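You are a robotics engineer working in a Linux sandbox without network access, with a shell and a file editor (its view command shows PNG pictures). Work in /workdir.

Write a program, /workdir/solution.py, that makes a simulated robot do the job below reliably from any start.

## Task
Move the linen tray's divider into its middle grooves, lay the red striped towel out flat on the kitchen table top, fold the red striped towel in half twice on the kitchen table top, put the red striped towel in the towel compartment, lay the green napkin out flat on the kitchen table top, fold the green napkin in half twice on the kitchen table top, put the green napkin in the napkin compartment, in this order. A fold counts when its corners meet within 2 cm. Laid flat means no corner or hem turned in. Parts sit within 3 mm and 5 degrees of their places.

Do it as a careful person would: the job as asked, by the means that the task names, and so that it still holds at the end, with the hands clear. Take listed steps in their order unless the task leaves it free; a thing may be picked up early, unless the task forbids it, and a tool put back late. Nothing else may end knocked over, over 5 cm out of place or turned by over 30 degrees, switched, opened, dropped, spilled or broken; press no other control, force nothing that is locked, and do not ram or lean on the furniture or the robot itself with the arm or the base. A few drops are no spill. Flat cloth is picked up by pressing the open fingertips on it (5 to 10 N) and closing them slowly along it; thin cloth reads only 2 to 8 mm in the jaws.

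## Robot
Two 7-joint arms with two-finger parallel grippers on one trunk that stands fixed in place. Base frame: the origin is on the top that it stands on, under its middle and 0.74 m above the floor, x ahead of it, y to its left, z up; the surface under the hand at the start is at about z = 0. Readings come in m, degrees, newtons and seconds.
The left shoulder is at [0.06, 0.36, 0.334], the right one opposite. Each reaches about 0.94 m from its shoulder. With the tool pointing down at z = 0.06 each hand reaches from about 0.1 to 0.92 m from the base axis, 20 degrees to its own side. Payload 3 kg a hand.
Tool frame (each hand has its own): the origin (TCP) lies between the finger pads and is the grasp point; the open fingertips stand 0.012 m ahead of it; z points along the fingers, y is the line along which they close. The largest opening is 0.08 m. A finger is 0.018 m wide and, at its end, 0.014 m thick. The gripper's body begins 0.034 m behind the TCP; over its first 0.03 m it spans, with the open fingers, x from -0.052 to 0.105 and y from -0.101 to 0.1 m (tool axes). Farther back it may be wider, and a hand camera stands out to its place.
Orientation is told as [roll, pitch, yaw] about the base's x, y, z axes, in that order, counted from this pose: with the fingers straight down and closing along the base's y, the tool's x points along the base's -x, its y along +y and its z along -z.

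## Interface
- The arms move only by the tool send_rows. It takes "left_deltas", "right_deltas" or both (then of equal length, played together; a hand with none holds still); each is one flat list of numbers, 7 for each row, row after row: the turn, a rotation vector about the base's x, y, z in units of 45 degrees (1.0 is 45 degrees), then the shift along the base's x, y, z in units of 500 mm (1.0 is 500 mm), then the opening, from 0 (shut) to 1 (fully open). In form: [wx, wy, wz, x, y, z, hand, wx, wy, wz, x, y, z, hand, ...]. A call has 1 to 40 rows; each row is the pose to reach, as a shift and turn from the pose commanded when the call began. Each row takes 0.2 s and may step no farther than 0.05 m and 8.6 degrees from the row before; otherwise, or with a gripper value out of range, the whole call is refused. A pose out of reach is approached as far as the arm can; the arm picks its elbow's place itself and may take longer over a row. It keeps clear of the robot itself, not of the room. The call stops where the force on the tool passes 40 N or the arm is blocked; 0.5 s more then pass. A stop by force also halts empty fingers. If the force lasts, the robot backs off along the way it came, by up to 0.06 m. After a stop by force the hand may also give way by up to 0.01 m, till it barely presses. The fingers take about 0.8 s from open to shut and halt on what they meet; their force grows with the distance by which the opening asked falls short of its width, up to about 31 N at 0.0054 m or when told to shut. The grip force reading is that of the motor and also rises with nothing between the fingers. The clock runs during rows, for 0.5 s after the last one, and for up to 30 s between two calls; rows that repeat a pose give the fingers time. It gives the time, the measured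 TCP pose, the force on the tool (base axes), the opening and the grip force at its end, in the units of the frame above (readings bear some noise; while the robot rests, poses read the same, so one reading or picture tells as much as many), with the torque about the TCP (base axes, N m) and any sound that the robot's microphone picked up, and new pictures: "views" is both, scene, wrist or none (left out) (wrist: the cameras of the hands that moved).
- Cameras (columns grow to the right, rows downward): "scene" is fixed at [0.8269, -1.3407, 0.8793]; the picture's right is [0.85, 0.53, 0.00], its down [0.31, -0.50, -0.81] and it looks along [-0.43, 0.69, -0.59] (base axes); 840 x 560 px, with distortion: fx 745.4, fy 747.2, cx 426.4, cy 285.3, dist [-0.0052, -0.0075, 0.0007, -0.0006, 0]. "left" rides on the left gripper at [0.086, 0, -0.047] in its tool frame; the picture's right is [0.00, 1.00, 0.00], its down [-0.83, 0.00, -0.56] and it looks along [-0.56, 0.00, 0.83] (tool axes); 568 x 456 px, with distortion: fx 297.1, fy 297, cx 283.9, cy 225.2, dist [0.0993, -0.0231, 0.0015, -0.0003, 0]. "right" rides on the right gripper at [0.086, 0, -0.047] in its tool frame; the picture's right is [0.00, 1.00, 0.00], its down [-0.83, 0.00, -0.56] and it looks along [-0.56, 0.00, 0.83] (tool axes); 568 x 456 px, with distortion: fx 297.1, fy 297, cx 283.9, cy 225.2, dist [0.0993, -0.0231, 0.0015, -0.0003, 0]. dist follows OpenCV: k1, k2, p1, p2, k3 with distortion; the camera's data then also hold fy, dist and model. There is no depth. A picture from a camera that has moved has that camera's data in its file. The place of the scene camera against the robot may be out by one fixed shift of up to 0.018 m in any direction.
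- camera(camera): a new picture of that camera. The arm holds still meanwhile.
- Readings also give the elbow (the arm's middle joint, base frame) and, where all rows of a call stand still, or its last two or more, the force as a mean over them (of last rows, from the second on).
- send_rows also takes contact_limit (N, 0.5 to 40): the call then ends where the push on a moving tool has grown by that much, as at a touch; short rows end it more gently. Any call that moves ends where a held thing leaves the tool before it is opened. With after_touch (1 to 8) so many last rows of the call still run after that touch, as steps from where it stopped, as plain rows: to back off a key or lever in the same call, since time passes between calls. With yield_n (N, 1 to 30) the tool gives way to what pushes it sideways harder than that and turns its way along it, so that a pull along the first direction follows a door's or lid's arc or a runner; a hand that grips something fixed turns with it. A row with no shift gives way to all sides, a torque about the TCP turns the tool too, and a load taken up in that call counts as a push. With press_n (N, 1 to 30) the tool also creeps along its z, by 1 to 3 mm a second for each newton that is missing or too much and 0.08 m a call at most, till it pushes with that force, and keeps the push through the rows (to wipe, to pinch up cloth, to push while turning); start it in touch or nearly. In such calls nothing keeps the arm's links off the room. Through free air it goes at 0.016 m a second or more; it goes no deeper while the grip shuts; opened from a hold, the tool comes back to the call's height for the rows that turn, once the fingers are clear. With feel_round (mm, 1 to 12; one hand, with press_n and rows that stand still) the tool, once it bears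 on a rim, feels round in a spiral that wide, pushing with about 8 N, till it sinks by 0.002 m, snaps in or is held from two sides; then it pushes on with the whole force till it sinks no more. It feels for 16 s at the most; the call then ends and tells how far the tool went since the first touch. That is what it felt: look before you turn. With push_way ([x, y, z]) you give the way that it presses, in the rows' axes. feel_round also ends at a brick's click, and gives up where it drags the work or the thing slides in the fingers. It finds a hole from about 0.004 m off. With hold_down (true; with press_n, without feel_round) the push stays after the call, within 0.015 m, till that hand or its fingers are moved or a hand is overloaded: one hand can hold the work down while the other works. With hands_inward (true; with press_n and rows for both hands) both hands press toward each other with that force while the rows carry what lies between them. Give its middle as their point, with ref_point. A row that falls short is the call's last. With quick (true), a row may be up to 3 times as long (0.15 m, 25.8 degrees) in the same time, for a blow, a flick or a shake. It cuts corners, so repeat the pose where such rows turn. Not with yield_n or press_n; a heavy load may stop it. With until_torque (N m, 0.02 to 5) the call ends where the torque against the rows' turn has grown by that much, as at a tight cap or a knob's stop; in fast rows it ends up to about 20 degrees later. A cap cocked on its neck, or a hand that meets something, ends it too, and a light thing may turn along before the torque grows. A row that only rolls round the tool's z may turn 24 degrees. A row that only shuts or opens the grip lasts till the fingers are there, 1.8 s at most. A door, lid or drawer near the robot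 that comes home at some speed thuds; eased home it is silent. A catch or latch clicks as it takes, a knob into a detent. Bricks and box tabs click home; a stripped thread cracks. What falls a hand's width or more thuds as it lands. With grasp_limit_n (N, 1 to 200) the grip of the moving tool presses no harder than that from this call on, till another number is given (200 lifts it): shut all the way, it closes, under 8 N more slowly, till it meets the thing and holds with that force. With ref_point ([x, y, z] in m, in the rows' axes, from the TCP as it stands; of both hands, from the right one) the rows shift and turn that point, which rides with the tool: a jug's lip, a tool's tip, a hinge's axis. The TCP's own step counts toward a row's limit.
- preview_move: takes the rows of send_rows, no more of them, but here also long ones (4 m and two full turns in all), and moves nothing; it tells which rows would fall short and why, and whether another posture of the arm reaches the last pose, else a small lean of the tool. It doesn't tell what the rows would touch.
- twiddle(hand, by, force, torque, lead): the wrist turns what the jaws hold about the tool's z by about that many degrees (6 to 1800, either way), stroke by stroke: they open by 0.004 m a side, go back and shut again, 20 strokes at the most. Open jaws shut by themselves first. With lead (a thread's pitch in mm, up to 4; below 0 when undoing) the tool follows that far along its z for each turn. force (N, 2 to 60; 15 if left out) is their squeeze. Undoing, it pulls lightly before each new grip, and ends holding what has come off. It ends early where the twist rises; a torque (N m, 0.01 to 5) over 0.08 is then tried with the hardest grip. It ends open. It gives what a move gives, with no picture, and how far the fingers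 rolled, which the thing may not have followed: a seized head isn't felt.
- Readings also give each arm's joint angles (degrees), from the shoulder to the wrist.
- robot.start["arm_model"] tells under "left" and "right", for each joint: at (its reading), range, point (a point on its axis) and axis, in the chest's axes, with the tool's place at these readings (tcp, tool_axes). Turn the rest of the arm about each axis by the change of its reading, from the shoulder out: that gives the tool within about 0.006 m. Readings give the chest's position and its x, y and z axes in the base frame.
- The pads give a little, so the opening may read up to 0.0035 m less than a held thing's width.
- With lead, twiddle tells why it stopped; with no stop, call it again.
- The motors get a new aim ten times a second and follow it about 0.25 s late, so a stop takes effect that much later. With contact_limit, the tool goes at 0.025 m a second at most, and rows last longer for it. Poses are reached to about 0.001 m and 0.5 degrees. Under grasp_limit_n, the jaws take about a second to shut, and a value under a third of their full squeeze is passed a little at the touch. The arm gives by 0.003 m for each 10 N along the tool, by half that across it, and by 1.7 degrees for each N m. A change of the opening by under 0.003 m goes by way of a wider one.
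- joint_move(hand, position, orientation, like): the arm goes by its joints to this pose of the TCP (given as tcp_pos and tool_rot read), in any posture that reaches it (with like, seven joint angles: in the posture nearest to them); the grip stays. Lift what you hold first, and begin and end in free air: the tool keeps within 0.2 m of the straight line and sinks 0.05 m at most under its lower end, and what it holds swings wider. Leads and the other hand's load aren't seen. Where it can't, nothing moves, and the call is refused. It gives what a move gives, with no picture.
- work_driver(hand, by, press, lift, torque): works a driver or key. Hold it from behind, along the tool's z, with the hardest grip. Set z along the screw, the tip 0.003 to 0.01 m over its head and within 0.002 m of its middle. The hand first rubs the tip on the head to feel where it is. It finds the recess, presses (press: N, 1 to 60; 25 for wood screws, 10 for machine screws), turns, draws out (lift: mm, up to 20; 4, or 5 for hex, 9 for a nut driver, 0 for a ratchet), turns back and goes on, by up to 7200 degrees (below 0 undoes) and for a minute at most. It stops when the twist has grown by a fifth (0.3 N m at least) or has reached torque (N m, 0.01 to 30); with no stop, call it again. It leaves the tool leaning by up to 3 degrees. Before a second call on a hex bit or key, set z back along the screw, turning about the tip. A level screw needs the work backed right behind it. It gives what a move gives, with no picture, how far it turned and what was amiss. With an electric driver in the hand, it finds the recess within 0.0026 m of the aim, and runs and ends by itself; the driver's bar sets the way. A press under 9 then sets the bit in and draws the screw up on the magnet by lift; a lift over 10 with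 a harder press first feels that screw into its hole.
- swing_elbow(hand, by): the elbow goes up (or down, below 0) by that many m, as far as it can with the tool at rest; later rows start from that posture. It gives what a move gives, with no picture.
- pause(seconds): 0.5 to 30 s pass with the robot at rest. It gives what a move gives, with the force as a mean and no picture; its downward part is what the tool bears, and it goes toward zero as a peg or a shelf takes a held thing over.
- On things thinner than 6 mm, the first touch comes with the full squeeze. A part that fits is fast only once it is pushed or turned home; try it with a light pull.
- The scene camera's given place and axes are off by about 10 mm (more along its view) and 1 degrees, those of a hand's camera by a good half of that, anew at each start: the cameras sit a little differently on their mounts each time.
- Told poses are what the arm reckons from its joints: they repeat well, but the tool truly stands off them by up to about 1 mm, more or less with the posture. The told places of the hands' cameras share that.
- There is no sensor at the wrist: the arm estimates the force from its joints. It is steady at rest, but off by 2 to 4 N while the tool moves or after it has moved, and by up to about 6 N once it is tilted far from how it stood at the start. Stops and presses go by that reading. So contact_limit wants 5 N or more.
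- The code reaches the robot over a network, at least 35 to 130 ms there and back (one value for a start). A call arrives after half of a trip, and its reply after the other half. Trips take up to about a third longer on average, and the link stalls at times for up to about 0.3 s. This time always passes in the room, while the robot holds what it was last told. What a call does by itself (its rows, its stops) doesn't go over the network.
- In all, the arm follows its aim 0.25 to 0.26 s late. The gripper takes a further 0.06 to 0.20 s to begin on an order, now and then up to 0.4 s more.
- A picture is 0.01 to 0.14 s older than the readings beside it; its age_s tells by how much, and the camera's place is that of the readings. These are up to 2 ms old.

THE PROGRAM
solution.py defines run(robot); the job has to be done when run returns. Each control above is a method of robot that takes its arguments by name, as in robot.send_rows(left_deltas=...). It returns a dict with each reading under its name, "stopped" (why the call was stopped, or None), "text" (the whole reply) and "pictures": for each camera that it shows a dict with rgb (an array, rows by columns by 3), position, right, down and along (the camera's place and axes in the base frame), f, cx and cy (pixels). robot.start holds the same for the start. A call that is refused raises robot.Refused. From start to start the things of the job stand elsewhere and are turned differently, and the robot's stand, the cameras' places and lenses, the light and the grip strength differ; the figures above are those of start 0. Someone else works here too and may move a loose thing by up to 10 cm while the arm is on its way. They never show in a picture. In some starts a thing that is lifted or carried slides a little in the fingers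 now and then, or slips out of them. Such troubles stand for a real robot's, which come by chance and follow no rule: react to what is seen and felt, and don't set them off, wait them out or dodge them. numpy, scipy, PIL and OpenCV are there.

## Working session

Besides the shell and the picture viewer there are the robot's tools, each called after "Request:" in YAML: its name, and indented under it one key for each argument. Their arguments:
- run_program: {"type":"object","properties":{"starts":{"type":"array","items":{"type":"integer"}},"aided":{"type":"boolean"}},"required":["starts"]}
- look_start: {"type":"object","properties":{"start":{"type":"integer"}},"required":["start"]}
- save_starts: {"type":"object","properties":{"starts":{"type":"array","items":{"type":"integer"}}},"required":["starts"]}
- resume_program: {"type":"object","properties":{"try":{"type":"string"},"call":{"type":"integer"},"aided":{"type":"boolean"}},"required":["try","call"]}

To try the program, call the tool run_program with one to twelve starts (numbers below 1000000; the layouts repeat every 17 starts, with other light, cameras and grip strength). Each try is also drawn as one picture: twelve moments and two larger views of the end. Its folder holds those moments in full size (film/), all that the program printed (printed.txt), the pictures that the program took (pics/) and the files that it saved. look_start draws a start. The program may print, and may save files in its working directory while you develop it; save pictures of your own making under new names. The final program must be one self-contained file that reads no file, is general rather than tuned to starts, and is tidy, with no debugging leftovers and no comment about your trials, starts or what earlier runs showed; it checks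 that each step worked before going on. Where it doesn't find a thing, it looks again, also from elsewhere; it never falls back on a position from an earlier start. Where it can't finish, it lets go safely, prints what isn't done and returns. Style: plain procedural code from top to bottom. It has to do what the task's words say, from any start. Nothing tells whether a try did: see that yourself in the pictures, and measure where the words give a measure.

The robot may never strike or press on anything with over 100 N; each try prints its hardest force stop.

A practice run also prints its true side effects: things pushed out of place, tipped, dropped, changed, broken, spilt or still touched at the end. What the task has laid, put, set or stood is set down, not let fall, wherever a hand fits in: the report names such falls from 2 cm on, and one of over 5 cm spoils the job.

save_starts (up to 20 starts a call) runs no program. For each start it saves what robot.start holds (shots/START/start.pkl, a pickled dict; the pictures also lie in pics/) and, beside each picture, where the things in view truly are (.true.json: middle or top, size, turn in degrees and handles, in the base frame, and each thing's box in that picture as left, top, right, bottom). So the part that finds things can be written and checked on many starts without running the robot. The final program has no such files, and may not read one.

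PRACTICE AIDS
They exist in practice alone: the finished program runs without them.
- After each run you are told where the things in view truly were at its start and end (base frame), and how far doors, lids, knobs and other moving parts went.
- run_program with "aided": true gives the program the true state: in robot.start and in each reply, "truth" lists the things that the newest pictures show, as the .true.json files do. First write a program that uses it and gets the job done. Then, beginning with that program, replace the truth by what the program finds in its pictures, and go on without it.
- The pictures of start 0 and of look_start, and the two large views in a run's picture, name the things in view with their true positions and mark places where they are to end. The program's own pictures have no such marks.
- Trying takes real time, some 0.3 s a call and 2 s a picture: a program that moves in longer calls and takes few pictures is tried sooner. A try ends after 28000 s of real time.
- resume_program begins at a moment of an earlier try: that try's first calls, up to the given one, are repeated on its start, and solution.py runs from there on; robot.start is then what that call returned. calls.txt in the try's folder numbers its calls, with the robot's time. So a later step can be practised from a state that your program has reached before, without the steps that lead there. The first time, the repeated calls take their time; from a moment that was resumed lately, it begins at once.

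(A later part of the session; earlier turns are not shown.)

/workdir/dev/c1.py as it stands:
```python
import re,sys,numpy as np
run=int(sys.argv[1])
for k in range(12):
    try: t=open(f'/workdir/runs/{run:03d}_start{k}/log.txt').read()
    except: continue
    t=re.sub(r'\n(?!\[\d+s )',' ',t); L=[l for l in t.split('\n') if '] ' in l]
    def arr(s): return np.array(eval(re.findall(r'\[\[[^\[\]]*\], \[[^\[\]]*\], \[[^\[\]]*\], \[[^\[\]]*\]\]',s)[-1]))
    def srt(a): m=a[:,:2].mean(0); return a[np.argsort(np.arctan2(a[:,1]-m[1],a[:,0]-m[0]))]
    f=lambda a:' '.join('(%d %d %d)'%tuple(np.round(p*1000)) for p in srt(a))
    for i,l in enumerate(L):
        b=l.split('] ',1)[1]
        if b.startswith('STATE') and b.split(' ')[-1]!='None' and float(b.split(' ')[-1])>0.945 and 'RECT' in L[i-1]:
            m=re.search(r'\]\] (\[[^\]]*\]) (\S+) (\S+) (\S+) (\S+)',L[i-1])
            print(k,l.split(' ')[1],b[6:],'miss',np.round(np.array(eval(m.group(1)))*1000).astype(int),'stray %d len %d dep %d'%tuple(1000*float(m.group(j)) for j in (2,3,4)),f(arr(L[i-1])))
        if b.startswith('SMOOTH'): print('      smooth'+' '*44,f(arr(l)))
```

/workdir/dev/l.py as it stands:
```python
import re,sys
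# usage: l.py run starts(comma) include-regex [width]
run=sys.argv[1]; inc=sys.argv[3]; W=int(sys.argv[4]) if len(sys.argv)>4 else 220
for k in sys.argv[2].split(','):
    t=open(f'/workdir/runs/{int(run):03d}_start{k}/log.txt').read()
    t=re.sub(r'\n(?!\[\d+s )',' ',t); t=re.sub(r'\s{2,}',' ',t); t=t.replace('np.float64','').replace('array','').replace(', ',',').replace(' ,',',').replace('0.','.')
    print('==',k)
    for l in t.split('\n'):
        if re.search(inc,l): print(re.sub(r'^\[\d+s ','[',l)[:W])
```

```bash
cd /workdir; cat src/b_vision.py src/c_room.py
```

```text
# ---------------------------------------------------------------- cameras

MM = 0.001


def remount(pic, fix):
    """The picture with its camera's place corrected by a turn and a shift in the camera's own axes."""
    return {**pic, 'axes': Rotation.from_rotvec(fix[:3]).as_matrix() @ pic['axes'],
            'position': pic['position'] + fix[3:] @ pic['axes']}


def picture(hand, tag=''):
    raw = call('camera', camera=hand)['pictures'][hand]
    pic = {'rgb': np.ascontiguousarray(raw['rgb']), 'hand': hand, 'opening': jaws(hand), 'tool': (tcp(hand), axes(hand)),
           'position': np.array(raw['position'], float),
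           'axes': np.array([raw['right'], raw['down'], raw['along']], float),
           'lens': np.array([[raw['f'], 0, raw['cx']], [0, raw.get('fy', raw['f']), raw['cy']], [0, 0, 1]], float),
           'dist': np.array(raw.get('dist', np.zeros(5)), float)}
    pic = remount(pic, S['mount'][hand])
    dev_save(pic, tag)
    return pic


def pixels(pic, points):
    q = (np.asarray(points, float) - pic['position']) @ pic['axes'].T
    depth = np.maximum(q[..., 2], 1e-3)
    x, y = q[..., 0] / depth, q[..., 1] / depth
    k1, k2, p1, p2, k3 = pic['dist']
    r2 = x * x + y * y
    swell = 1 + r2 * (k1 + r2 * (k2 + r2 * k3))
    u = pic['lens'][0, 0] * (x * swell + 2 * p1 * x * y + p2 * (r2 + 2 * x * x)) + pic['lens'][0, 2]
    v = pic['lens'][1, 1] * (y * swell + p1 * (r2 + 2 * y * y) + 2 * p2 * x * y) + pic['lens'][1, 2]
    return np.where((r2 < 2.2)[..., None], np.stack([u, v], -1), -99.0)


def on_table(pic, uv):
    flat = cv2.undistortPoints(np.asarray(uv, float).reshape(-1, 1, 2), pic['lens'], pic['dist']).reshape(-1, 2)
    rays = np.c_[flat, np.ones(len(flat))] @ pic['axes']
    return (pic['position'] - rays * (pic['position'][2] / rays[:, 2:]))[:, :2]


def clear_of_fingers(pic):
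    """The pixels that the hand's own fingers do not cover."""
    clear = np.ones(pic['rgb'].shape[:2], np.uint8)
    clear[:2] = clear[-2:] = clear[:, :2] = clear[:, -2:] = 0
    origin, turn = pic['tool']
    for side in (-1, 1):
        finger = np.array([(x, side * (pic['opening'] / 2 + y), z) for x in (-0.01, 0.01)
                           for y, z in ((-0.002, 0.0125), (0.014, 0.0125), (-0.001, -0.016), (0.012, -0.033), (0.023, -0.02), (0.027, -0.027))])
        uv = pixels(pic, origin + finger @ turn.T)
        cv2.fillConvexPoly(clear, cv2.convexHull(uv[uv[:, 1] > 0].astype(np.int32)), 0)
    return clear


def redraw(pic, points):
    """The colours that the picture shows at a grid of points, and which of them it shows."""
    uv = pixels(pic, points).astype(np.float32)
    rgb = cv2.remap(pic['rgb'], uv, None, cv2.INTER_LINEAR).astype(np.float32)
    return rgb, cv2.remap(clear_of_fingers(pic), uv, None, cv2.INTER_NEAREST) > 0


def grid(box, z):
    """Points a millimetre apart in a level box (x from, x to, y from, y to): rows along x, columns along y."""
    x, y = np.meshgrid(np.arange(box[0], box[1], MM), np.arange(box[2], box[3], MM), indexing='ij')
    return np.stack([x, y, np.full_like(x, z)], -1)


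def blur(image, sigma):
    return cv2.GaussianBlur(image.astype(np.float32), (0, 0), sigma)


def morph(mask, operation, size):
    disc = cv2.getStructuringElement(cv2.MORPH_ELLIPSE, (2 * size + 1, 2 * size + 1))
    return cv2.morphologyEx(mask.astype(np.uint8), operation, disc) > 0


def colours(rgb, sigma=0.9):
    """Hue in degrees, saturation and brightness."""
    rgb = blur(rgb, sigma)
    r, g, b = rgb[..., 0], rgb[..., 1], rgb[..., 2]
    bright = np.maximum(np.maximum(r, g), b)
    hue = np.degrees(np.arctan2(np.sqrt(3) * (g - b), 2 * r - g - b))
    return hue, (bright - np.minimum(np.minimum(r, g), b)) / (bright + 1), bright


def wooden(pic, rgb):
    hue, saturation, bright = colours(rgb, 1.5)
    wood_hue, wood_saturation = S['wood'][pic['hand']]
    return (np.abs(hue - wood_hue + 1) < 5.5) & (saturation > wood_saturation - 0.17) & (bright > 25)


def learn_wood(pic, box):
    rgb, seen = redraw(pic, grid(box, 0))
    hue, saturation, _ = colours(rgb, 1.5)
    S['wood'][pic['hand']] = float(np.median(hue[seen])), float(np.median(saturation[seen]))


def grain(pic, box):
    rgb, seen = redraw(pic, grid(box, 0))
    light = np.log(rgb[..., 0] + rgb[..., 1] + 8)
    bare = morph(morph(wooden(pic, rgb), cv2.MORPH_CLOSE, 2) & seen, cv2.MORPH_ERODE, 5)
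    return np.clip(blur(light, 1) - blur(light, 4), -0.06, 0.06), bare


def grain_matches(one, two, box, reach):
    """Where patches of the table's grain lie in two views, and how firmly each is fixed in each direction."""
    (first, bare_first), (second, bare_second) = one, two
    half, rim = 24, 24 + reach
    matches = []
    for i in range(rim, first.shape[0] - rim, 20):
        for j in range(rim, first.shape[1] - rim, 20):
            patch = np.s_[i - half:i + half + 1, j - half:j + half + 1]
            if not (bare_first[patch].all() and bare_second[patch].all()):
                continue
            fit = cv2.matchTemplate(second[i - rim:i + rim + 1, j - rim:j + rim + 1], first[patch], cv2.TM_CCOEFF_NORMED)
            a, b = np.unravel_index(np.argmax(fit), fit.shape)
            if fit[a, b] < 0.6 or not (0 < a < 2 * reach and 0 < b < 2 * reach):
                continue
            n = fit[a - 1:a + 2, b - 1:b + 2]
            skew = (n[0, 0] + n[2, 2] - n[0, 2] - n[2, 0]) / 4
            peak = -np.array([[n[0, 1] + n[2, 1] - 2 * n[1, 1], skew], [skew, n[1, 0] + n[1, 2] - 2 * n[1, 1]]])
            firmness, directions = np.linalg.eigh(peak)
            if firmness[0] > 1e-3:
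                shift = np.clip(np.linalg.solve(peak, [(n[2, 1] - n[0, 1]) / 2, (n[1, 2] - n[1, 0]) / 2]), -1, 1)
                p = np.array([box[0] + i * MM, box[2] + j * MM])
                matches.append((at(p, 0), at(p + (shift + [a - reach, b - reach]) * MM, 0),
                                (directions * np.sqrt(firmness / firmness[1])).T))
    return matches


def mount_error(pics, box):
    """The correction of a hand camera's place that makes its views of the table's grain agree."""
    fix = np.zeros(6)
    for reach in (20, 5):
        fixed = [remount(pic, fix) for pic in pics]
        grains = [grain(pic, box) for pic in fixed]
        pairs = []
        for a in range(len(pics)):
            for b in range(a):
                matches = grain_matches(grains[a], grains[b], box, reach)
                if matches:
                    p, q, weight = map(np.array, zip(*matches))
                    pairs.append((pics[a], pixels(fixed[a], p), pics[b], pixels(fixed[b], q), weight))
        for scale in (4.0, 1.0, 0.4):
            fix = least_squares(disagreement, fix, args=(pairs,), loss='cauchy', f_scale=scale, x_scale=0.005).x
    log('mount', np.degrees(fix[:3]), fix[3:], [len(p[1]) for p in pairs], np.median(np.abs(disagreement(fix, pairs))))
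    return fix


def disagreement(fix, pairs):
    gaps = [np.einsum('nij,nj->ni', weight, on_table(remount(one, fix), u) - on_table(remount(two, fix), v)).ravel()
            for one, u, two, v, weight in pairs]
    return np.concatenate(gaps + [0.04 * fix]) / MM


# ---------------------------------------------------------------- seeing cloth

def dyed(pic, cloth, hue, saturation, bright):
    """Where the cloth's own colour shows."""
    wood_hue = S['wood'][pic['hand']][0]
    vivid = saturation * bright > 5
    if cloth == 'towel':
        return vivid & (hue < wood_hue - 12) & (hue > -35) & (saturation > 0.2)
    return vivid & (hue > wood_hue + 24) & (hue < 165) & (saturation > 0.12)


def over_table(p, margin=0.0):
    table = S['table']
    return (p[..., 0] < table['front'] - margin) & (p[..., 1] < table['left'] - margin) & (p[..., 1] > table['right'] + margin)


def see_cloth(pic, cloth, box, z=0.002):
    """The outline of the cloth as it lies in the box, or None."""
    points = grid(box, z)
    rgb, seen = redraw(pic, points)
    hue, saturation, bright = colours(rgb)
    colour = morph(seen & over_table(points, -0.08) & dyed(pic, cloth, hue, saturation, bright), cv2.MORPH_OPEN, 1)
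    mask = colour
    if cloth == 'towel':
        stripes = seen & over_table(points, 0.003) & ~over_tray(points, 0.004) & morph(colour, cv2.MORPH_DILATE, 15)
        stripes &= (saturation < S['wood'][pic['hand']][1] - 0.2) & (bright > 45)
        mask = colour | morph(stripes, cv2.MORPH_OPEN, 1)
    mask = morph(mask, cv2.MORPH_CLOSE, 10 if over_tray(points[colour]).sum() > colour.sum() / 2 else 4)
    contours = cv2.findContours(mask.astype(np.uint8), cv2.RETR_EXTERNAL, cv2.CHAIN_APPROX_NONE)[0]
    contour = max(contours, key=cv2.contourArea, default=None)
    if contour is None or cv2.contourArea(contour) < 400:
        return None
    mask = cv2.drawContours(np.zeros(mask.shape, np.uint8), [contour], -1, 1, -1) > 0
    cells = contour[:, 0, ::-1]
    unseen = morph(np.pad(~seen, 1, constant_values=True), cv2.MORPH_DILATE, 5)[1:-1, 1:-1]
    shape = {'box': box, 'mask': mask, 'area': mask.sum() * MM * MM, 'middle': points[mask].mean(0)[:2],
             'cut': unseen[cells[:, 0], cells[:, 1]].any(), 'unseen': unseen, 'outline': evenly(cells * MM + [box[0], box[2]])}
    shape['corners'] = corners_of(shape)
    shape['stripes'] = stripe_directions(mask, colour) if cloth == 'towel' else None
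    return shape


def evenly(loop):
    """A closed line, counterclockwise, with its points a millimetre apart."""
    if np.sum(loop[:, 0] * np.roll(loop[:, 1], -1) - loop[:, 1] * np.roll(loop[:, 0], -1)) < 0:
        loop = loop[::-1]
    loop = (np.roll(loop, 1, 0) + loop + np.roll(loop, -1, 0)) / 3
    loop = np.r_[loop, loop[:1]]
    run = np.r_[0, np.cumsum(np.linalg.norm(np.diff(loop, axis=0), axis=1))]
    marks = np.arange(0, run[-1], MM)
    return np.c_[np.interp(marks, run, loop[:, 0]), np.interp(marks, run, loop[:, 1])]


def lookup(shape, layer, p):
    cell = np.round((np.asarray(p) - [shape['box'][0], shape['box'][2]]) / MM).astype(int)
    return layer[np.clip(cell[..., 0], 0, layer.shape[0] - 1), np.clip(cell[..., 1], 0, layer.shape[1] - 1)]


def line_through(points):
    """A point of the best line, its direction from the first point to the last, and the points' scatter about it."""
    middle = points.mean(0)
    direction = np.linalg.svd(points - middle, full_matrices=False)[2][0]
    direction *= np.sign(direction @ (points[-1] - points[0])) or 1
    return middle, direction, float(np.std((points - middle) @ across(direction)))


def crossing(p, d, q, e):
    sine = across(e) @ d
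    return p + d * (across(e) @ (q - p)) / sine if abs(sine) > 0.05 else (p + q) / 2


def corners_of(shape):
    """The outline's jutting corners: place, the directions of both edges, angle, and how far from clean each is."""
    line = shape['outline']
    count = len(line)
    back, ahead = np.roll(line, 22, 0) - line, np.roll(line, -22, 0) - line
    angle = np.degrees(np.arctan2(back[:, 1], back[:, 0]) - np.arctan2(ahead[:, 1], ahead[:, 0])) % 360
    corners = []
    for k in np.flatnonzero(angle < 135):
        if np.argmin(angle[np.arange(k - 15, k + 16) % count]) != 15 or lookup(shape, shape['unseen'], line[k]):
            continue
        p, d, rough_back = line_through(line[(k - np.arange(7, 40)) % count])
        q, e, rough_ahead = line_through(line[(k + np.arange(7, 40)) % count])
        point = crossing(p, d, q, e)
        blunt = np.linalg.norm(line - point, axis=1).min()
        opening = (heading(d) - heading(e)) % 360
        corners.append({'at': point if blunt < 0.008 else line[k], 'index': k, 'back': d, 'ahead': e, 'angle': opening,
                        'flaw': abs(opening - 90) / 25 + blunt / 0.012 + (rough_back + rough_ahead) / 0.004})
    return corners


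def rectangle_of(shape):
    """The four corners of the outline's rectangle (near right, far right, far left, near left) and how well it fits."""
    line = shape['outline']
    quad = cv2.boxPoints(cv2.minAreaRect((line / MM).astype(np.float32))).astype(float) * MM
    quad = quad[np.argsort([wrap(heading(p - quad.mean(0))) for p in quad])]
    sides = []
    for a, b in zip(quad, np.roll(quad, -1, 0)):
        along, inward = (line - a) @ unit(b - a), (line - a) @ across(unit(b - a))
        near = line[(inward < 0.03) & (along > 0.15 * gap(a, b)) & (along < 0.85 * gap(a, b))]
        sides.append(line_through(near)[:2] if len(near) > 10 else (a, unit(b - a)))
    quad = np.array([crossing(*sides[k - 1], *sides[k]) for k in range(4)])
    missing = [np.linalg.norm(line - p, axis=1).min() for p in quad]
    inside = [cv2.pointPolygonTest((quad / MM).astype(np.float32), tuple(p / MM), True) * MM for p in line[::4]]
    return {'quad': quad, 'missing': np.array(missing), 'stray': float(np.abs(inside).max()),
            'depth': (gap(quad[0], quad[1]) + gap(quad[2], quad[3])) / 2,
            'length': (gap(quad[1], quad[2]) + gap(quad[3], quad[0])) / 2}


def stripe_directions(mask, colour):
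    """The direction in which the towel's stripes run at each place."""
    inner = morph(mask, cv2.MORPH_ERODE, 6)
    dx, dy = np.gradient(blur(colour, 2.0))
    return np.degrees(np.arctan2(blur(2 * dx * dy * inner, 12), blur((dx * dx - dy * dy) * inner, 12))) / 2 + 90


def hanging_end(pic, cloth, top):
    """The height of the lowest point of a cloth that hangs from top, or None."""
    sideways = at(across(unit(top[:2] - pic['position'][:2])), 0)
    z, offset = np.meshgrid(np.arange(top[2] - 0.08, 0, -MM), np.arange(-0.17, 0.17, MM), indexing='ij')
    rgb, seen = redraw(pic, at(top, 0) + offset[..., None] * sideways + z[..., None] * UP)
    mask = morph(seen & dyed(pic, cloth, *colours(rgb, 1.2)), cv2.MORPH_OPEN, 1)
    count, labels = cv2.connectedComponents(morph(mask, cv2.MORPH_DILATE, 10 if cloth == 'towel' else 4).astype(np.uint8))
    sizes = np.bincount(labels[mask], minlength=count)
    return float(z[mask & (labels == np.argmax(sizes))].min()) if sizes.max() > 1200 else None


# ---------------------------------------------------------------- seeing the table and the tray

TRAY_LENGTH, TRAY_WIDTH, TRAY_WALL, TRAY_RIM, TRAY_FLOOR = 0.424, 0.276, 0.011, 0.055, 0.006
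DIVIDER_TOP = 0.084


def table_edge(pic, box, axis):
    """Where an edge of the table crosses a box: its x (axis 0) or its y (axis 1)."""
    rgb, seen = redraw(pic, grid(box, 0))
    hue, saturation, _ = colours(rgb)
    pale = np.ma.median(np.ma.array(hue / 10 - saturation / 0.2, mask=~seen), axis=1 - axis)
    wood = np.ma.array(wooden(pic, rgb), mask=~seen).mean(axis=1 - axis)
    inner, outer = (np.s_[:-6], np.s_[6:]) if box[2 * axis] > 0 else (np.s_[6:], np.s_[:-6])
    step = (np.ma.minimum(pale[outer] - pale[inner], 3) * wood[inner] * (1 - wood[outer])).filled(0)
    if step.max() < 0.1:
        raise Trouble('an edge of the table was not found')
    return box[2 * axis] + (np.argmax(step) + 3) * MM


def in_tray(tray, along, sideways, z):
    """Points given in the tray's own axes."""
    along, sideways, z = np.broadcast_arrays(along, sideways, z)
    xy = tray['middle'] + along[..., None] * tray['along'] + sideways[..., None] * across(tray['along'])
    return np.concatenate([xy, z[..., None]], -1)


def over_tray(p, margin=0.0):
    d = np.asarray(p)[..., :2] - S['tray']['middle']
    along = S['tray']['along']
    return (np.abs(d @ along) < TRAY_LENGTH / 2 + margin) & (np.abs(d @ across(along)) < TRAY_WIDTH / 2 + margin)


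def lightness(pic, points):
    rgb, seen = redraw(pic, points)
    return np.log(rgb[..., 1] + 6), seen


def rim_fit(pic, middle, angle, reach, cell):
    """The best place near middle for the tray's rim, a light band on all four sides, at one angle, and how well it fits."""
    tray = {'middle': middle, 'along': toward(angle)}
    m, n, r, w = [int(round(size / cell)) for size in (TRAY_LENGTH / 2, TRAY_WIDTH / 2, reach, TRAY_WALL)]
    i, j = np.ogrid[-m - r - 4:m + r + 5, -n - r - 4:n + r + 5]
    light, seen = lightness(pic, in_tray(tray, i * cell, j * cell, TRAY_RIM))
    di, dj = [np.clip(d * MM / cell, -0.03, 0.03) * morph(seen, cv2.MORPH_ERODE, 3) for d in np.gradient(blur(light, 1))]
    di, dj = cv2.blur(di.astype(np.float32), (2 * n + 1, 1)), cv2.blur(dj.astype(np.float32), (1, 2 * m + 1))
    i, j = np.ogrid[m + 4:m + 2 * r + 5, n + 4:n + 2 * r + 5]
    sides = [di[i - m, j] - di[i - m + w, j], di[i + m - w, j] - di[i + m, j],
             dj[i, j - n] - dj[i, j - n + w], dj[i, j + n - w] - dj[i, j + n]]
    fit = blur(np.prod(np.maximum(sides, 0.001), axis=0) ** 0.25, 0.7) / 0.06
    a, b = np.unravel_index(np.argmax(fit), fit.shape)
    return float(fit[a, b]), angle, in_tray(tray, (a - r) * cell, (b - r) * cell, 0.0)[:2]


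def see_tray(pic):
    """The tray's middle and its long direction, or None."""
    fit, angle, middle = max((rim_fit(pic, pic['position'][:2], a, 0.16, 2 * MM) for a in range(-44, 45, 2)), key=lambda f: f[0])
    fits, angles, middles = map(np.array, zip(*[rim_fit(pic, middle, angle + a, 0.006, MM) for a in np.arange(-3, 3.1, 0.2)]))
    fit, weights = fits.max(), np.maximum(fits - 0.85 * fits.max(), 0)
    angle, middle = np.average(angles, weights=weights), middles[np.argmax(fits)]
    log('tray', fit, angle, middle)
    return {'middle': middle, 'along': toward(angle)} if fit > 0.35 else None


def trough(values, offsets, width):
    """The offset of the trough that runs through a grid of values (a row for each offset), and its depth."""
    profile = np.median(values, axis=1)
    cells = int(width / (offsets[1] - offsets[0]))
    smooth = np.convolve(profile, np.ones(cells) / cells, 'same')
    contrast = np.minimum(np.roll(smooth, cells), np.roll(smooth, -cells)) - smooth
    k = 2 * cells + np.argmax(contrast[2 * cells:-2 * cells])
    near = np.s_[k - cells:k + cells + 1]
    weight = np.clip((smooth[k] + contrast[k] - profile[near]) / max(contrast[k], 1e-3) - 0.3, 1e-6, 0.4)
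    return float(weight @ offsets[near] / weight.sum()), float(contrast[k])


def see_grooves(pic, tray):
    """The tray with its middle refined on the pair of middle grooves; None if they do not show."""
    offsets = np.arange(-0.03, 0.03, 0.00025)
    ends = []
    for side in (-1, 1):
        wall = side * (TRAY_WIDTH / 2 - 0.009)
        light, _ = lightness(pic, in_tray(tray, offsets[:, None], wall, np.linspace(0.025, 0.05, 12)))
        offset, contrast = trough(light, offsets, 0.007)
        log('groove', offset, contrast)
        if contrast < 0.12:
            return None
        ends.append(in_tray(tray, offset, wall, 0.0)[:2])
    return {**tray, 'middle': (ends[0] + ends[1]) / 2}


def see_divider(pic, tray):
    """Roughly how far along the tray the divider stands: where it is much redder than the tray."""
    offsets = np.arange(-TRAY_LENGTH / 2, TRAY_LENGTH / 2, MM)
    rgb, _ = redraw(pic, in_tray(tray, offsets[:, None], np.linspace(-0.1, 0.1, 40), DIVIDER_TOP - 0.004))
    hue = np.median(colours(rgb)[0], axis=1)
    brown = np.flatnonzero(hue < 0.6 * hue.min() + 0.4 * np.median(hue))
    log('divider', offsets[brown[[0, -1]]], np.median(hue) - hue.min())
    if np.median(hue) - hue.min() < 5:
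        return None
    eye = (pic['position'][:2] - tray['middle']) @ tray['along']
    ends = offsets[brown[[0, -1]]] + [0.003, -0.003]
    return float(ends[np.argmax(np.abs(ends - eye))])


def see_divider_edge(pic, tray, rough):
    """From straight above: how far along the tray the divider's top edge is, or None."""
    offsets = np.arange(rough - 0.025, rough + 0.025, 0.00025)
    rgb, _ = redraw(pic, in_tray(tray, offsets[:, None], np.linspace(-0.04, 0.04, 40), DIVIDER_TOP))
    offset, contrast = trough(colours(rgb)[0], offsets, 0.006)
    log('divider edge', offset, contrast)
    return offset if contrast > 3 else None


def word_match(ink, word):
    """How much a patch of ink, with its line running along the rows, looks like a word."""
    page = cv2.putText(np.zeros((90, 400), np.uint8), word, (10, 70), cv2.FONT_HERSHEY_SIMPLEX, 2, 255, 7)
    x, y, w, h = cv2.boundingRect(page)
    page = blur(cv2.resize(page[y:y + h, x:x + w], ink.shape[::-1], interpolation=cv2.INTER_AREA), 1.5)
    return max(np.corrcoef(blur(ink, 1.5).ravel(), view.ravel())[0, 1] for view in (page, page[::-1, ::-1]))


def read_labels(pic, tray):
    """For each cloth, the half of the tray that bears its label: 1 for the far one, -1 for the near one."""
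    votes = 0
    for half in (-1, 1):
        along, sideways = np.meshgrid(half * 0.055 + np.arange(-0.04, 0.04, MM), np.arange(-0.11, 0.11, MM), indexing='ij')
        light = blur(lightness(pic, in_tray(tray, along, sideways, TRAY_FLOOR))[0], 0.7)
        ink = cv2.morphologyEx(light, cv2.MORPH_BLACKHAT, np.ones((9, 9), np.uint8))
        x, y, w, h = cv2.boundingRect(morph(ink > 0.4 * np.percentile(ink, 98), cv2.MORPH_OPEN, 1).astype(np.uint8))
        ink = np.minimum(ink[y:y + h, x:x + w], 0.6 * np.percentile(ink, 98))
        votes += half * (word_match(ink, 'TOWELS') - word_match(ink, 'NAPKINS'))
        log('label', half, w, h, word_match(ink, 'TOWELS'), word_match(ink, 'NAPKINS'))
    return {'towel': 1 if votes > 0 else -1, 'napkin': -1 if votes > 0 else 1}
```

```bash
cd /workdir/dev; python s.py 26 1,3,5,7,9,11 | cut -c1-1500; python c1.py 26 | cut -c1-200
```

```text
== 1 1
  (row 1 (left hand): LEFT TOOL; the commande) !row 1 (left hand): LEFT TOOL; the comman! seat:yes CLOTH napkin 
  54s[N 0.18] e0.2 * * R23 hang.361 e5.6 * L25 T.328 nextinf 
  145s[N 0.46] heminf e0.4 R3 (reach:row 7 (row 7: meet the other arm; short by 0.0) (reach:row 2 (row 2: meet the other arm; short by 0.0) !out of reach! (reach:row 1 (row 1: meet the other arm; short by 0.0) !in set_down out of reach! (reach:row 1 (row 1: meet the other arm; short by 0.0) (reach:row 1 (row 1: meet the other arm; short by 0.0) !in set_down out of reach! (reach:row 1 (row 1: meet the other arm; short by 0.0) (reach:row 1 (row 1: meet the other arm; short by 0.0) !in set_down out of reach! 
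  193s[N 0.35] e0.3 * R23 hang.352 e1.1 L3 hang.306 e1.3 R28 hang.274 e0.6 * L21 hang.322 e1.1 R28 hang.255 e2.5 * L25 hang.302 e3.7 R21 !the napkin does not hang freely! 
  443s[N 0.25] e1.4 R53 hang.290 e1.4 * L23 hang.318 e1.5 * R35 hang.257 e3.2 L23 hang.359 e1.2 R23 T.375
== 3 3
  seat:yes CLOTH napkin 
  41s[N 0.21] e0.6 * R22 hang.267 e0.3 L22 hang.354 e1.1 R25 T.290 nextinf 
  157s[N 0.28] e0.2 R22 hang.419 e1.0 L84 * T.394 next1.2 R22 T.279 hung 
  261s[N 0.56] heminf e1.2 L25 hang.357 e-0. R17 T.264 next3.4 RX118 T.293 hung UNFLIP [-119.8,-33.0,108.9,89.1,23.2,114 
  369s[N 0.46] heminf e0.5 R22 hang.429 e1.2 L2 T.366 next4.4 R22 T.269 hung 
  485s[N 0.79] hem2.0far R2 L22 T.290 OUT 
  522s[N 0.9] SLID 
  536s[N 0.98] hem1.5far R22 L2 T.286 OUT 
  576s[N 0.92] SLID 
  592s[N 0.98] hem1.9far R22 L2 T.291 hung
== 5 5
  seat:yes CLOTH napkin 
  44s[N 0.2] e0.2 * R21 * hang.534 !the napkin slipped out! 
  86s[N 0.24] e0.7 R21 hang.353 e1.7 LX117 hang.357 e-0. R21 T.275 next1.6 R21 T.299 T.307 T.328 hung 
  235s[N 0.75] SLID 
  250s[N 0.75] hem1.1far R21 * L21 T.286 OUT 
  292s[N 0.8] SLID 
  307s[N 0.99] hem1.4near R21 L21 T.291 OUT 
  347s[N 0.87] SLID 
  367s[N 0.99] hem1.6far R21 L21 T.285 hung UNFLIP [-116.9,-34.8,105.0,9.2,24.9,114 
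  410s[N 0.93] hem2.0far R23 L21 T.278 OUT 
  451s[N 0.83] SLID 
  466s[0 1.0] SMOOTH [[.598,.474,.001],[.273,.474 R21 L21 REGRIP L [.58,.314,.017] [0,-8,-179]  REGRIP R [.288,.311,.015] [0,-8,0] F[ FOLD FOLD 
  520s[1 0.5] L26 REGRIP L [.446,.317,.017] [0,-16,-91] ZIP .0068 [[.594,.176,.001],[.292,0 TWO FOLD FOLD 
  562s[2 0.24] * R42 * L23 REGRIP L [.469,.303,.018] [0,-14,-89] REGRIP R [.47,.179,.02] [0,-13,90] F[ PLOW CARRY PUT STOWED CLOTH towel STOPPED Traceback (most recent call last END ['the towel'] 
== 7 7
  seat:yes CLOTH napkin 
  42s[N 0.17] e0.6 * R25 hang.341 e2.4 (40N) (40N) L21 hang.377 e-1. R21 T.336 next1.8 R21 T.264 hung UNFLIP [-76.7,42.8,11.7,139.3,-43.6,66. 
  181s[N 0.45] heminf e1.0 R27 hang.388 e0.2 L19 T.406 next1.2 R23 T.295 hung 
  292s[N 0.89] hem1.3far R21 L23 T.287 T.289 OUT 
  343s[N 0.75] SLID 
  357s[N 0.99] hem2.5near R21 L21 T.277 OUT 
  396s[N 0.81] SLID 
  411s[0 0.99] SMOOTH [[.281,.146,.001],[.597,.157 R19 L21 REGRIP L [.58,.313,.017] [0,-8,-178]  REGRIP R [.289,.307,.016] [0,-7,1] F[ FOLD FOLD 
  466s[N 0.52] hem2.1near R21 L32 T.297 OUT 
  512s[N 0.4] SLID 
  529s[N 0.51] e0.2 (reach:row 3 (row 3: meet the robot's body; short by ) (reach:row 1 (row 1: meet the robot's body; short by ) !out of reach! 
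  543s[N 0.51] hem3.4far R29 L21 T.291 hung 
  582s[N 0.55] e0.3 RX111 hang.348 e0.3
== 9 9
  seat:yes CLOTH napkin 
  44s[N 0.18] e0.7 RX139 hang.402 e1.8 L24 T.434 next1.7 R22 T.277 hung 
  152s[N 0.84] hem0.8far RX125 * L22 T.289 OUT 
  194s[N 0.77] SLID 
  209s[0 1.0] SMOOTH [[.273,.156,.001],[.276,.478 R22 L22 REGRIP L [.582,.316,.016] [0,-8,-179] REGRIP R [.29,.314,.016] [0,-8,0] F[0 FOLD FOLD 
  262s[N 0.51] hem2.3near * R24 LX12 T.273 OUT 
  306s[N 0.41] SLID 
  329s[N 0.5] e0.4 R22 hang.376 e1.6 * L29 T.385 next2.4 RX11 T.285 T.291 hung UNFLIP [-116.7,-37.6,102.6,89.4,26.6,115 
  441s[N 0.74] hem1.3far R24 L22 T.292 OUT 
  479s[N 0.8] SLID 
  494s[0 0.99] SMOOTH [[.597,.151,.002],[.277,.157 R22 L22 REGRIP L [.581,.313,.016] [0,-8,-179] REGRIP R [.29,.314,.015] [0,-8,0] F[0 FOLD FOLD 
  547s[1 0.5] * L26 REGRIP L [.449,.321,.017] [0,-16,-89] ZIP .0072 [[.596,.174,.004],[.302,0 TWO !the fingers did not get both layers! 
  586s[N 0.47] hem5.3near RX115 LX118 T.280 hung STOPPED Traceback (most recent call last
== 11 11
  seat:yes CLOTH napkin 
  43s[N 0.18] e0.2 * * R2 hang.281 e0.9 L17 hang.403 e0.9 R27 T.348 next3.3 R2 T.259 hung UNFLIP [-81.9,36.3,114.1,14.5,-38.1,61. 
  189s[N 0.89] hem1.4far R24 L2 T.286 OUT 
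  229s[N 0.79] SLID 
  244s[0 0.99] SMOOTH [[.596,.152,.001],[.6,.472,0 R2 L2 REGRIP L [.58,.312,.017] [0,-8,-179]  REGRIP R [.289,.312,.017] [0,-7,0] F[ FOLD FOLD 
  295s[1 0.5] L31 REGRIP L [.449,.319,.018] [0,-16,-90] ZIP .0085 [[.597,.176,.002],[.6,.1 TWO FOLD FOLD 
  351s[2 0.26] * R31 L27 REGRIP L [.47,.308,.019] [0,-13,-87]  REGRIP R [.474,.182,.02] [0,-13,92] F PLOW !a pinch missed! 
  385s[N 0.26] e0.3 R37 hang.182 e0.9 L2 hang.126 e1.6 * R31 hang.151 e1.5 * * L31 hang.338 e1.8 R34 T.266 T.277 nextinf 
  580s[N 0.36] e0.1 * R2 hang.363 e0.8
0 264.8 0 0 1 1.0 miss [0 5 4 4] stray 3 len 430 dep 316 (284 81 8) (597 69 1) (606 500 1) (292 507 2)
      smooth                                             (283 81 6) (596 69 1) (609 500 1) (297 511 2)
2 352.5 0 0 4 1.0 miss [ 0  5  4 10] stray 6 len 429 dep 316 (286 86 5) (602 91 1) (597 521 1) (289 501 12)
      smooth                                             (287 84 4) (602 91 1) (598 521 1) (284 504 9)
3 536.9 None 0 1 0.98 miss [22  3  3  7] stray 16 len 320 dep 322 (279 178 3) (594 142 1) (602 465 1) (281 474 1)
3 592.2 None 0 2 0.98 miss [18  3  2  5] stray 13 len 320 dep 325 (287 171 2) (604 158 1) (598 482 1) (275 475 1)
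4 212.7 0 0 2 1.0 miss [6 4 4 2] stray 4 len 431 dep 316 (288 96 16) (601 81 1) (598 513 1) (283 512 6)
      smooth                                             (284 88 11) (601 81 1) (599 513 1) (282 512 6)
5 307.1 None 0 1 0.99 miss [ 2  6  4 17] stray 14 len 317 dep 323 (272 156 1) (597 162 1) (601 481 1) (285 463 3)
5 367.2 None 0 2 0.99 miss [15  4  5  5] stray 12 len 317 dep 322 (286 166 5) (597 153 1) (594 474 2) (275 480 1)
5 466.1 0 0 4 1.0 miss [3 8 6 6] stray 8 len 320 dep 323 (276 152 7) (589 159 9) (596 474 1) (272 474 1)
      smooth                                             (276 152 7) (597 157 3) (598 474 1) (273 474 1)
6 253.2 0 0 0 0.99 miss [1 6 4 3] stray 7 len 431 dep 314 (267 80 9) (581 76 4) (582 507 1) (268 511 4)
      smooth                                             (266 80 7) (581 76 4) (582 507 1) (268 511 3)
7 357.9 None 0 1 0.99 miss [10  4 14  4] stray 11 len 321 dep 324 (287 161 15) (603 155 1) (596 465 1) (274 474 1)
7 411.0 0 0 2 0.99 miss [8 4 7 9] stray 6 len 319 dep 322 (281 146 1) (596 158 2) (599 470 1) (280 467 1)
      smooth                                             (281 146 1) (597 157 1) (599 473 1) (276 470 1)
8 201.7 0 0 0 0.97 miss [ 0  9  5 10] stray 8 len 423 dep 315 (270 97 6) (585 94 1) (575 524 1) (282 508 10)
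      smooth                                             (270 98 5) (585 94 1) (575 524 1) (270 514 1)
8 510.0 0 0 1 1.0 miss [1 4 4 9] stray 5 len 431 dep 317 (288 78 12) (597 85 12) (595 514 12) (292 498 14)
      smooth                                             (288 79 12) (598 85 10) (596 516 9) (287 503 12)
9 209.2 0 0 1 1.0 miss [3 2 4 3] stray 2 len 320 dep 324 (273 156 1) (601 155 1) (602 476 1) (276 478 1)
      smooth                                             (273 156 1) (600 155 1) (602 476 1) (276 478 1)
9 494.3 0 0 1 0.99 miss [1 4 3 2] stray 3 len 317 dep 322 (281 159 19) (597 153 5) (598 472 5) (276 473 13)
      smooth                                             (277 157 12) (597 151 2) (598 472 5) (274 475 5)
10 167.6 0 0 1 0.97 miss [4 8 8 6] stray 11 len 426 dep 310 (269 96 19) (574 80 2) (565 511 1) (262 510 7)
      smooth                                             (263 94 16) (573 79 2) (566 511 1) (258 514 1)
10 583.0 0 0 0 0.95 miss [1 5 4 5] stray 6 len 316 dep 317 (270 154 19) (577 152 13) (574 478 5) (274 467 17)
11 244.2 0 0 1 0.99 miss [7 5 5 7] stray 5 len 316 dep 322 (279 165 1) (596 153 1) (601 472 1) (278 475 1)
      smooth                                             (273 161 1) (596 152 1) (600 472 1) (279 479 1)
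```

```bash
cd /workdir/dev; python l.py 26 0,1,2,3,4,5,6,7,8,9,10,11 'ZIP|TWO|PLOW' 60; cat s.py | head -40
```

```text
== 0
[347.9 c182] ZIP .0083 [[.303,.185,.001],[.594,.183,.001],[.
[352.3 c185] TWO .0053 .004 [[.311,.177,.001],[.589,.176,.00
[40.3 c210] PLOW .0046 .0069 [[.607,.168,.003],[.615,.168,.0
== 1
== 2
[434.7 c226] ZIP .0079 [[.302,.181,.008],[.592,.178,.004],[.
[438.5 c229] TWO .005 .0032 [[.31,.171,.008],[.587,.171,.004
[484.7 c254] PLOW .0043 .0054 [[.6,.158,.001],[.611,.163,.01
== 3
== 4
[302.3 c162] ZIP .0074 [[.301,.182,.001],[.594,.181,.001],[.
[306.2 c165] TWO .0051 .0043 [[.307,.174,.001],[.586,.171,.0
[356.0 c190] PLOW .0051 .0074 [[.603,.161,.005],[.609,.161,.
== 5
[54.2 c282] ZIP .0068 [[.594,.176,.001],[.292,.18,.003],[.29
[542.8 c285] TWO .0029 .0026 [[.59,.171,.001],[.296,.176,.00
[587.6 c311] PLOW .0023 .0057 [[.612,.165,.001],[.608,.165,.
== 6
[339.1 c170] ZIP .0081 [[.295,.187,.001],[.594,.18,.001],[.5
[342.9 c173] TWO .0053 .0036 [[.306,.175,.001],[.587,.172,.0
[388.4 c199] PLOW .0039 .007 [[.607,.164,.003],[.616,.167,.0
== 7
== 8
[287.2 c141] ZIP .0073 [[.585,.181,.002],[.289,.219,.005],[.
[291.1 c144] TWO .0 .0024 [[.584,.174,.002],[.28,.219,.005],
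[592.4 c299] ZIP .0066 [[.3,.183,.012],[.59,.183,.013],[.597
[596.4 c302] TWO .0053 .0049 [[.31,.169,.012],[.581,.169,.01
== 9
[574.6 c294] ZIP .0072 [[.596,.174,.004],[.302,.182,.014],[.
[577.2 c297] TWO .0019 .0029 [[.596,.174,.004],[.305,.179,.0
== 10
[243.7 c131] ZIP .0076 [[.293,.18,.005],[.586,.178,.001],[.5
[247.3 c134] TWO .0048 .004 [[.298,.173,.005],[.577,.169,.00
[302.4 c161] PLOW .0048 .0076 [[.605,.159,.002],[.615,.165,.
== 11
[33.5 c167] ZIP .0085 [[.597,.176,.002],[.6,.182,.001],[.302
[332.9 c170] TWO .0034 .0024 [[.596,.174,.002],[.598,.18,.00
[375.5 c196] PLOW .0024 .0027 [[.618,.173,.006],[.623,.179,.
import re,sys
# compact story: s.py run starts
run=sys.argv[1]
for k in sys.argv[2].split(','):
    t=open(f'/workdir/runs/{int(run):03d}_start{k}/log.txt').read()
    t=re.sub(r'\n(?!\[\d+s )',' ',t); t=re.sub(r'\s{2,}',' ',t); t=t.replace('np.float64','').replace(', ',',')
    out=[]
    for l in t.split('\n'):
        m=re.match(r'\[\d+s (\d+)\.\d c(\d+)\] +(.*)',l)
        if not m: continue
        c,n,b=m.groups(); w=b.split(' ')
        f=lambda x:x.replace('0.','.')
        if w[0]=='lane': out.append(re.sub("[{}']",'',b[5:])[:90]+'\n ')
        elif w[0]=='SEAT': out.append('seat:'+w[-1])
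        elif w[0]=='PINCH': out.append(w[2]+re.search(r' w(\S+)',b).group(1).replace('0.00','').replace('0.0','X') if w[1]=='ok' else w[2]+'miss')
        elif w[0]=='STATE': out.append(f'\n  {c}s[{w[1][0]} {w[-1]}]')
        elif w[0]=='HANG': out.append('hang'+f(w[1][:5]))
        elif w[0] in('HEM','NEXT'): out.append(w[0].lower()+w[1][:3]+({'True':'far','False':'near'}.get(w[2],'') if w[0]=='HEM' else ''))
        elif w[0]=='edge' and w[1]=='spot': out.append('e'+w[2][:3])
        elif w[0]=='TAUT': out.append('T'+f(w[1][:5]))
        elif w[0]=='TROUBLE': out.append('!'+re.sub(r' [LR] \[.*','',b[8:])[:70]+'!')
        elif w[0]=='!!' and 'as much as' not in b: out.append('('+('reach:'+re.sub(r'.*can: ','',b)[:60] if 'out of reach' in b else '40N' if 'at 40 N' in b else b[3:75])+')')
        elif w[0]=='Traceback': out.append('TB '+b[-50:])
        elif w[0] in('FOLD','TWO','PLOW','CARRY','PUT','STOWED','FETCH','RESHUT','hung','OUT','SLID'): out.append(w[0] if w[0]!='RESHUT' else '*')
        elif w[0].isupper() and w[0] not in('RECT','SPAN'): out.append(f(b[:40]))
    L=' '.join(out).split('\n'); o2=[]; prev=None
    for l in L:
        key=re.sub(r'[\d.]+','',l)
        if key==prev and '!' in l: o2[-1]+='+'
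        elif l.strip(): o2.append(l.replace('stopped in row','row').replace('the arm was blocked (arm near the other','BLOCKED').replace('the arm would meet','meet').replace('the held thing left the tool','LEFT TOOL'))
        prev=key
    print('==',k,'\n'.join(o2))
```

```bash
cd /workdir/dev; python r.py 26 0,2,4,5,6,7,8,9,10,11 | cut -c1-220; cat ed.py; cat ../build.sh
```

```text
0 321.8 fold1 gap  8 miss [2 2 2 2] stray 2 len 217 dep 318 x 287..606 y 169..387 (289 178 1) (603 174 2) (606 170 4) (291 171 6) STATE 1 1 
0 370.9 fold2 gap 15 miss [1 2 2 1] stray 5 len 218 dep 159 x 440..604 y 156..380 (596 166 3) (604 166 6) (602 160 8) (590 161 1) STATE 2 2 
0 419.6 STOW  gap 10 miss [3 1 3 1] stray 7 len 215 dep 147 x 384..533 y -207..9 (529 -205 9) (532 -204 11) (531 -208 13) (524 -210 7) CLOTH napk
2 406.8 fold1 gap 11 miss [1 5 1 2] stray 3 len 217 dep 318 x 289..608 y 168..386 (290 171 8) (604 172 4) (607 172 3) (291 180 1) STATE 1 1 
2 456.6 fold2 gap 20 miss [1 1 2 0] stray 4 len 217 dep 159 x 443..604 y 155..378 (589 158 1) (604 166 12) (603 164 10) (600 171 7) STATE 2 2 
2 503.6 STOW  gap 14 miss [2 2 2 1] stray 6 len 214 dep 147 x 384..533 y -205..12 (526 -208 7) (532 -202 19) (532 -204 18) (528 -200 15) CLOTH napk
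4 276.8 fold1 gap 15 miss [5 3 2 1] stray 3 len 218 dep 318 x 285..604 y 169..389 (289 173 1) (605 174 1) (606 172 3) (291 179 15) STATE 1 1 
4 326.6 fold2 gap 12 miss [1 1 3 1] stray 3 len 219 dep 160 x 440..602 y 156..379 (596 164 5) (603 164 7) (602 162 9) (592 161 1) STATE 2 2 
4 375.9 STOW  gap 14 miss [2 1 1 0] stray 4 len 214 dep 147 x 381..531 y -203..12 (528 -205 13) (533 -202 14) (530 -204 15) (521 -207 7) CLOTH napk
5 520.1 fold1 gap  7 miss [2 5 1 0] stray 5 len 160 dep 324 x 280..608 y 165..328 (608 172 1) (281 175 3) (282 169 6) (603 169 5) STATE 1 1 
5 562.1 fold2 gap 13 miss [1 4 3 2] stray 3 len 161 dep 160 x 438..602 y 156..320 (603 165 1) (599 165 1) (594 158 1) (599 164 12) STATE 2 2 
5 607.6 STOW  gap 25 miss [2 5 3 4] stray 3 len 160 dep 164 x 161..338 y -164..15 (323 -157 8) (321 -160 7) (319 -164 7) (300 -163 17) CLOTH towe
6 307.6 fold1 gap  6 miss [3 2 3 0] stray 3 len 217 dep 317 x 286..608 y 169..387 (285 173 1) (602 172 1) (602 171 6) (288 173 7) STATE 1 1 
6 362.7 fold2 gap 13 miss [1 2 2 1] stray 4 len 219 dep 159 x 444..605 y 157..379 (597 163 3) (606 167 3) (603 165 9) (593 164 1) STATE 2 2 
6 407.4 STOW  gap 10 miss [1 0 2 3] stray 12 len 215 dep 147 x 385..534 y -209..9 (531 -208 9) (533 -203 11) (533 -204 13) (525 -207 7) CLOTH napk
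7 466.4 fold1 gap 12 miss [ 3 12  3  1] stray 7 len 161 dep 330 x 285..620 y 169..334 (292 170 7) (611 178 4) (621 186 2) (294 175 6) STATE None
8 263.0 fold1 gap 21 miss [14  4  1  1] stray 11 len 213 dep 318 x 274..599 y 170..385 (590 170 2) (276 193 6) (287 175 5) (601 175 1) STATE None
8 571.8 fold1 gap 13 miss [1 6 1 1] stray 5 len 218 dep 320 x 284..607 y 168..387 (289 169 11) (600 172 13) (606 174 1) (290 178 1) STATE 1 1 
9 262.8 fold1 gap 23 miss [ 4 10  6  1] stray 8 len 159 dep 330 x 289..622 y 171..332 (289 172 1) (304 179 1) (627 191 -7) (616 172 2) STATE None
9 547.6 fold1 gap 15 miss [1 2 1 2] stray 4 len 160 dep 324 x 284..609 y 171..331 (611 170 6) (291 173 17) (284 174 3) (609 176 1) STATE 1 1 
10 223.3 fold1 gap 30 miss [7 3 4 4] stray 6 len 213 dep 317 x 275..603 y 170..389 (284 170 5) (598 174 1) (594 169 3) (284 196 20) STATE 1 1 
10 265.8 fold2 gap 16 miss [2 4 3 0] stray 6 len 219 dep 160 x 445..606 y 156..377 (593 156 2) (604 164 3) (603 158 7) (588 159 1) STATE 2 2 
10 323.2 STOW  gap 13 miss [0 5 2 2] stray 5 len 217 dep 147 x 385..535 y -212..7 (529 -214 8) (531 -206 11) (533 -209 13) (521 -211 7) CLOTH napk
11 295.1 fold1 gap  7 miss [6 4 1 1] stray 5 len 161 dep 324 x 283..609 y 167..329 (610 170 2) (610 177 1) (287 173 1) (288 171 1) STATE 1 1 
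11 351.5 fold2 gap 10 miss [2 3 2 2] stray 3 len 162 dep 161 x 439..604 y 159..326 (605 164 5) (607 170 3) (597 166 3) (598 165 2) STATE 2 2 
class F:
    def __init__(s,name): s.p='/workdir/src/'+name; s.t=open(s.p).read()
    def sub(s,a,b):
        assert s.t.count(a)==1,(s.t.count(a),a)
        s.t=s.t.replace(a,b); return s
    def span(s,a,b,new):
        i=s.t.index(a); j=s.t.index(b,i) if b else len(s.t)
        s.t=s.t[:i]+new+s.t[j:]; return s
    def __enter__(s): return s
    def __exit__(s,e,*a):
        if e is None: open(s.p,'w').write(s.t)
#!/bin/bash
cd /workdir; cat src/[a-z]_*.py > solution.py; python3 -c "import ast;ast.parse(open('solution.py').read())" && python3 -m pyflakes solution.py 2>/dev/null; wc -l solution.py
```

```bash
cd /workdir/dev; cat v1.py; cat o.py | head -40; ls ../runs/026_start5/*.pkl | tail -8; ls ../runs/026_start6/*tray*.pkl
```

```text
import sys,glob,o
from o import *
ims=[];labs=[]
for a in sys.argv[3:]:
    run,k,t=map(int,a.split(':'))
    fs=sorted(glob.glob(f'/workdir/runs/{run:03d}_start{k}/s*find.pkl')); cs=[pickle.load(open(f,'rb'))['now']['clock'] for f in fs]
    d=load(fs[int(np.argmin(np.abs(np.array(cs)-t)))]); ims.append(np.clip(drawn(d,(0.17,0.65,0.03,0.55),True)*1.2,0,255)); labs.append(a)
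sheet(ims,int(sys.argv[1]),labs,int(sys.argv[2]))
import kin, sys, pickle, glob, os, numpy as np, cv2
for _f in sorted(glob.glob('/workdir/src/[a-z]_*.py')): exec(compile(open(_f).read(), _f, 'exec'))
D['quiet'] = True
S.update(table=dict(front=0.608, left=0.536, right=-0.90), tray=dict(middle=np.array([0.353, -0.097]), along=np.array([1.0, 0]), length=0.424, width=0.276), wood={}, mount={})
def load(f):
    d = pickle.load(open(f, 'rb')); d['hand'] = h = f.split('/')[-1].split('_')[1]; s = f.split('/')[-2].split('start')[-1]
    d['pic']['rgb'] = np.ascontiguousarray(cv2.imdecode(d['png'], 1)[:, :, ::-1])
    if 'S' in d: S.update(d['S']); S['now'] = d['now']
    elif h != 'scene':
        raw = d['pic']; S['now'] = d['now'] = d['last']
        def conv(raw, L): return {'rgb': raw['rgb'], 'hand': h, 'opening': L[h + '_gripper_width'], 'tool': (np.array(L[h + '_tcp_pos']), kin.rot(*L[h + '_tool_rot'])), 'position': raw['position'], 'axes': np.array([raw['right'], raw['down'], raw['along']]), 'lens': np.array([[raw['f'], 0, raw['cx']], [0, raw['fy'], raw['cy']], [0, 0, 1]]), 'dist': raw['dist']}
        d['pic'] = remount(conv(raw, d['now']), np.load(f'/workdir/tmp/fix_{s}_{h}.npy'))
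        c = pickle.load(open(sorted(glob.glob(os.path.dirname(f) + f'/s*_{h}_cal.pkl'))[0], 'rb')); c['pic']['rgb'] = np.ascontiguousarray(cv2.imdecode(c['png'], 1)[:, :, ::-1])
        learn_wood(conv(c['pic'], c['last']), (0.25, 0.55, 0.1, 0.45) if h == 'left' else (0.3, 0.55, -0.55, -0.3))
    D['truth'] = d['truth']
    return d
def sheet(ims, cols, labels=None, W=None, out='/workdir/tmp/m.jpg'):
    ims = [np.ascontiguousarray(np.clip(i, 0, 255).astype(np.uint8)) for i in ims]
    if W: ims = [cv2.resize(i, (W, int(i.shape[0] * W / i.shape[1])), interpolation=cv2.INTER_AREA if W < i.shape[1] else cv2.INTER_CUBIC) for i in ims]
    for i, l in zip(ims, labels or []): cv2.putText(i, l, (4, 14), 0, 0.45, (0, 255, 255), 1)
    H = max(i.shape[0] for i in ims); Wd = max(i.shape[1] for i in ims)
    ims = [np.pad(i, ((0, H - i.shape[0] + 2), (0, Wd - i.shape[1] + 2), (0, 0))) for i in ims]
    while len(ims) % cols: ims.append(ims[0] * 0)
    cv2.imwrite(out, np.vstack([np.hstack(ims[r:r + cols]) for r in range(0, len(ims), cols)])[:, :, ::-1], [cv2.IMWRITE_JPEG_QUALITY, 90])
def lab(f): return f.split('/')[-2].split('start')[-1] + ' ' + f.split('/')[-1][1:-4]
def px(p, box): return (int(round((p[1] - box[2]) / MM)), int(round((p[0] - box[0]) / MM)))
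def drawn(d, box, seg=True):
    rgb = np.ascontiguousarray(redraw(d['pic'], grid(box, 0.002))[0].astype(np.uint8))
    for cloth in ('towel', 'napkin'):
        sh = see_cloth(d['pic'], cloth, box) if seg else None
        if sh:
            cv2.polylines(rgb, [np.array([px(p, box) for p in sh['outline']])], True, (0, 255, 255), 1)
            for c in sh['corners']:
                cv2.circle(rgb, px(c['at'], box), 7, (255, 255, 0), 1); cv2.putText(rgb, f"{c['flaw']:.1f}", tuple(np.add(px(c['at'], box), (7, -5)).tolist()), 0, 0.55, (255, 255, 0), 1)
        for p in truth(cloth)[0]: cv2.circle(rgb, px(p, box), 3, (0, 80, 255) if p[2] < 0.02 else (255, 0, 255), -1)
    return rgb
BOXES = {'B': (0.17, 0.65, 0.0, 0.6), 'A': (0.0, 0.65, -0.93, -0.4), 'T': (0.1, 0.6, -0.28, 0.1)}
if __name__ == '__main__':
    mode, cols, Wd = sys.argv[1], int(sys.argv[2]), int(sys.argv[3]); fs = sys.argv[4:]
    sheet([load(f)['pic']['rgb'] if mode == 'raw' else drawn(load(f), BOXES[mode.upper()], mode.isupper()) for f in fs], cols, [lab(f) for f in fs], Wd)
../runs/026_start5/s065_left_find.pkl
../runs/026_start5/s066_left_tray.pkl
../runs/026_start5/s067_right_hover.pkl
../runs/026_start5/s068_left_hover.pkl
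../runs/026_start5/s069_left_plow.pkl
../runs/026_start5/s070_left_carry.pkl
../runs/026_start5/s071_left_put.pkl
../runs/026_start5/s072_left_tray.pkl
../runs/026_start6/s008_left_tray.pkl
../runs/026_start6/s010_left_tray.pkl
../runs/026_start6/s043_left_tray.pkl
../runs/026_start6/s049_left_tray.pkl
```

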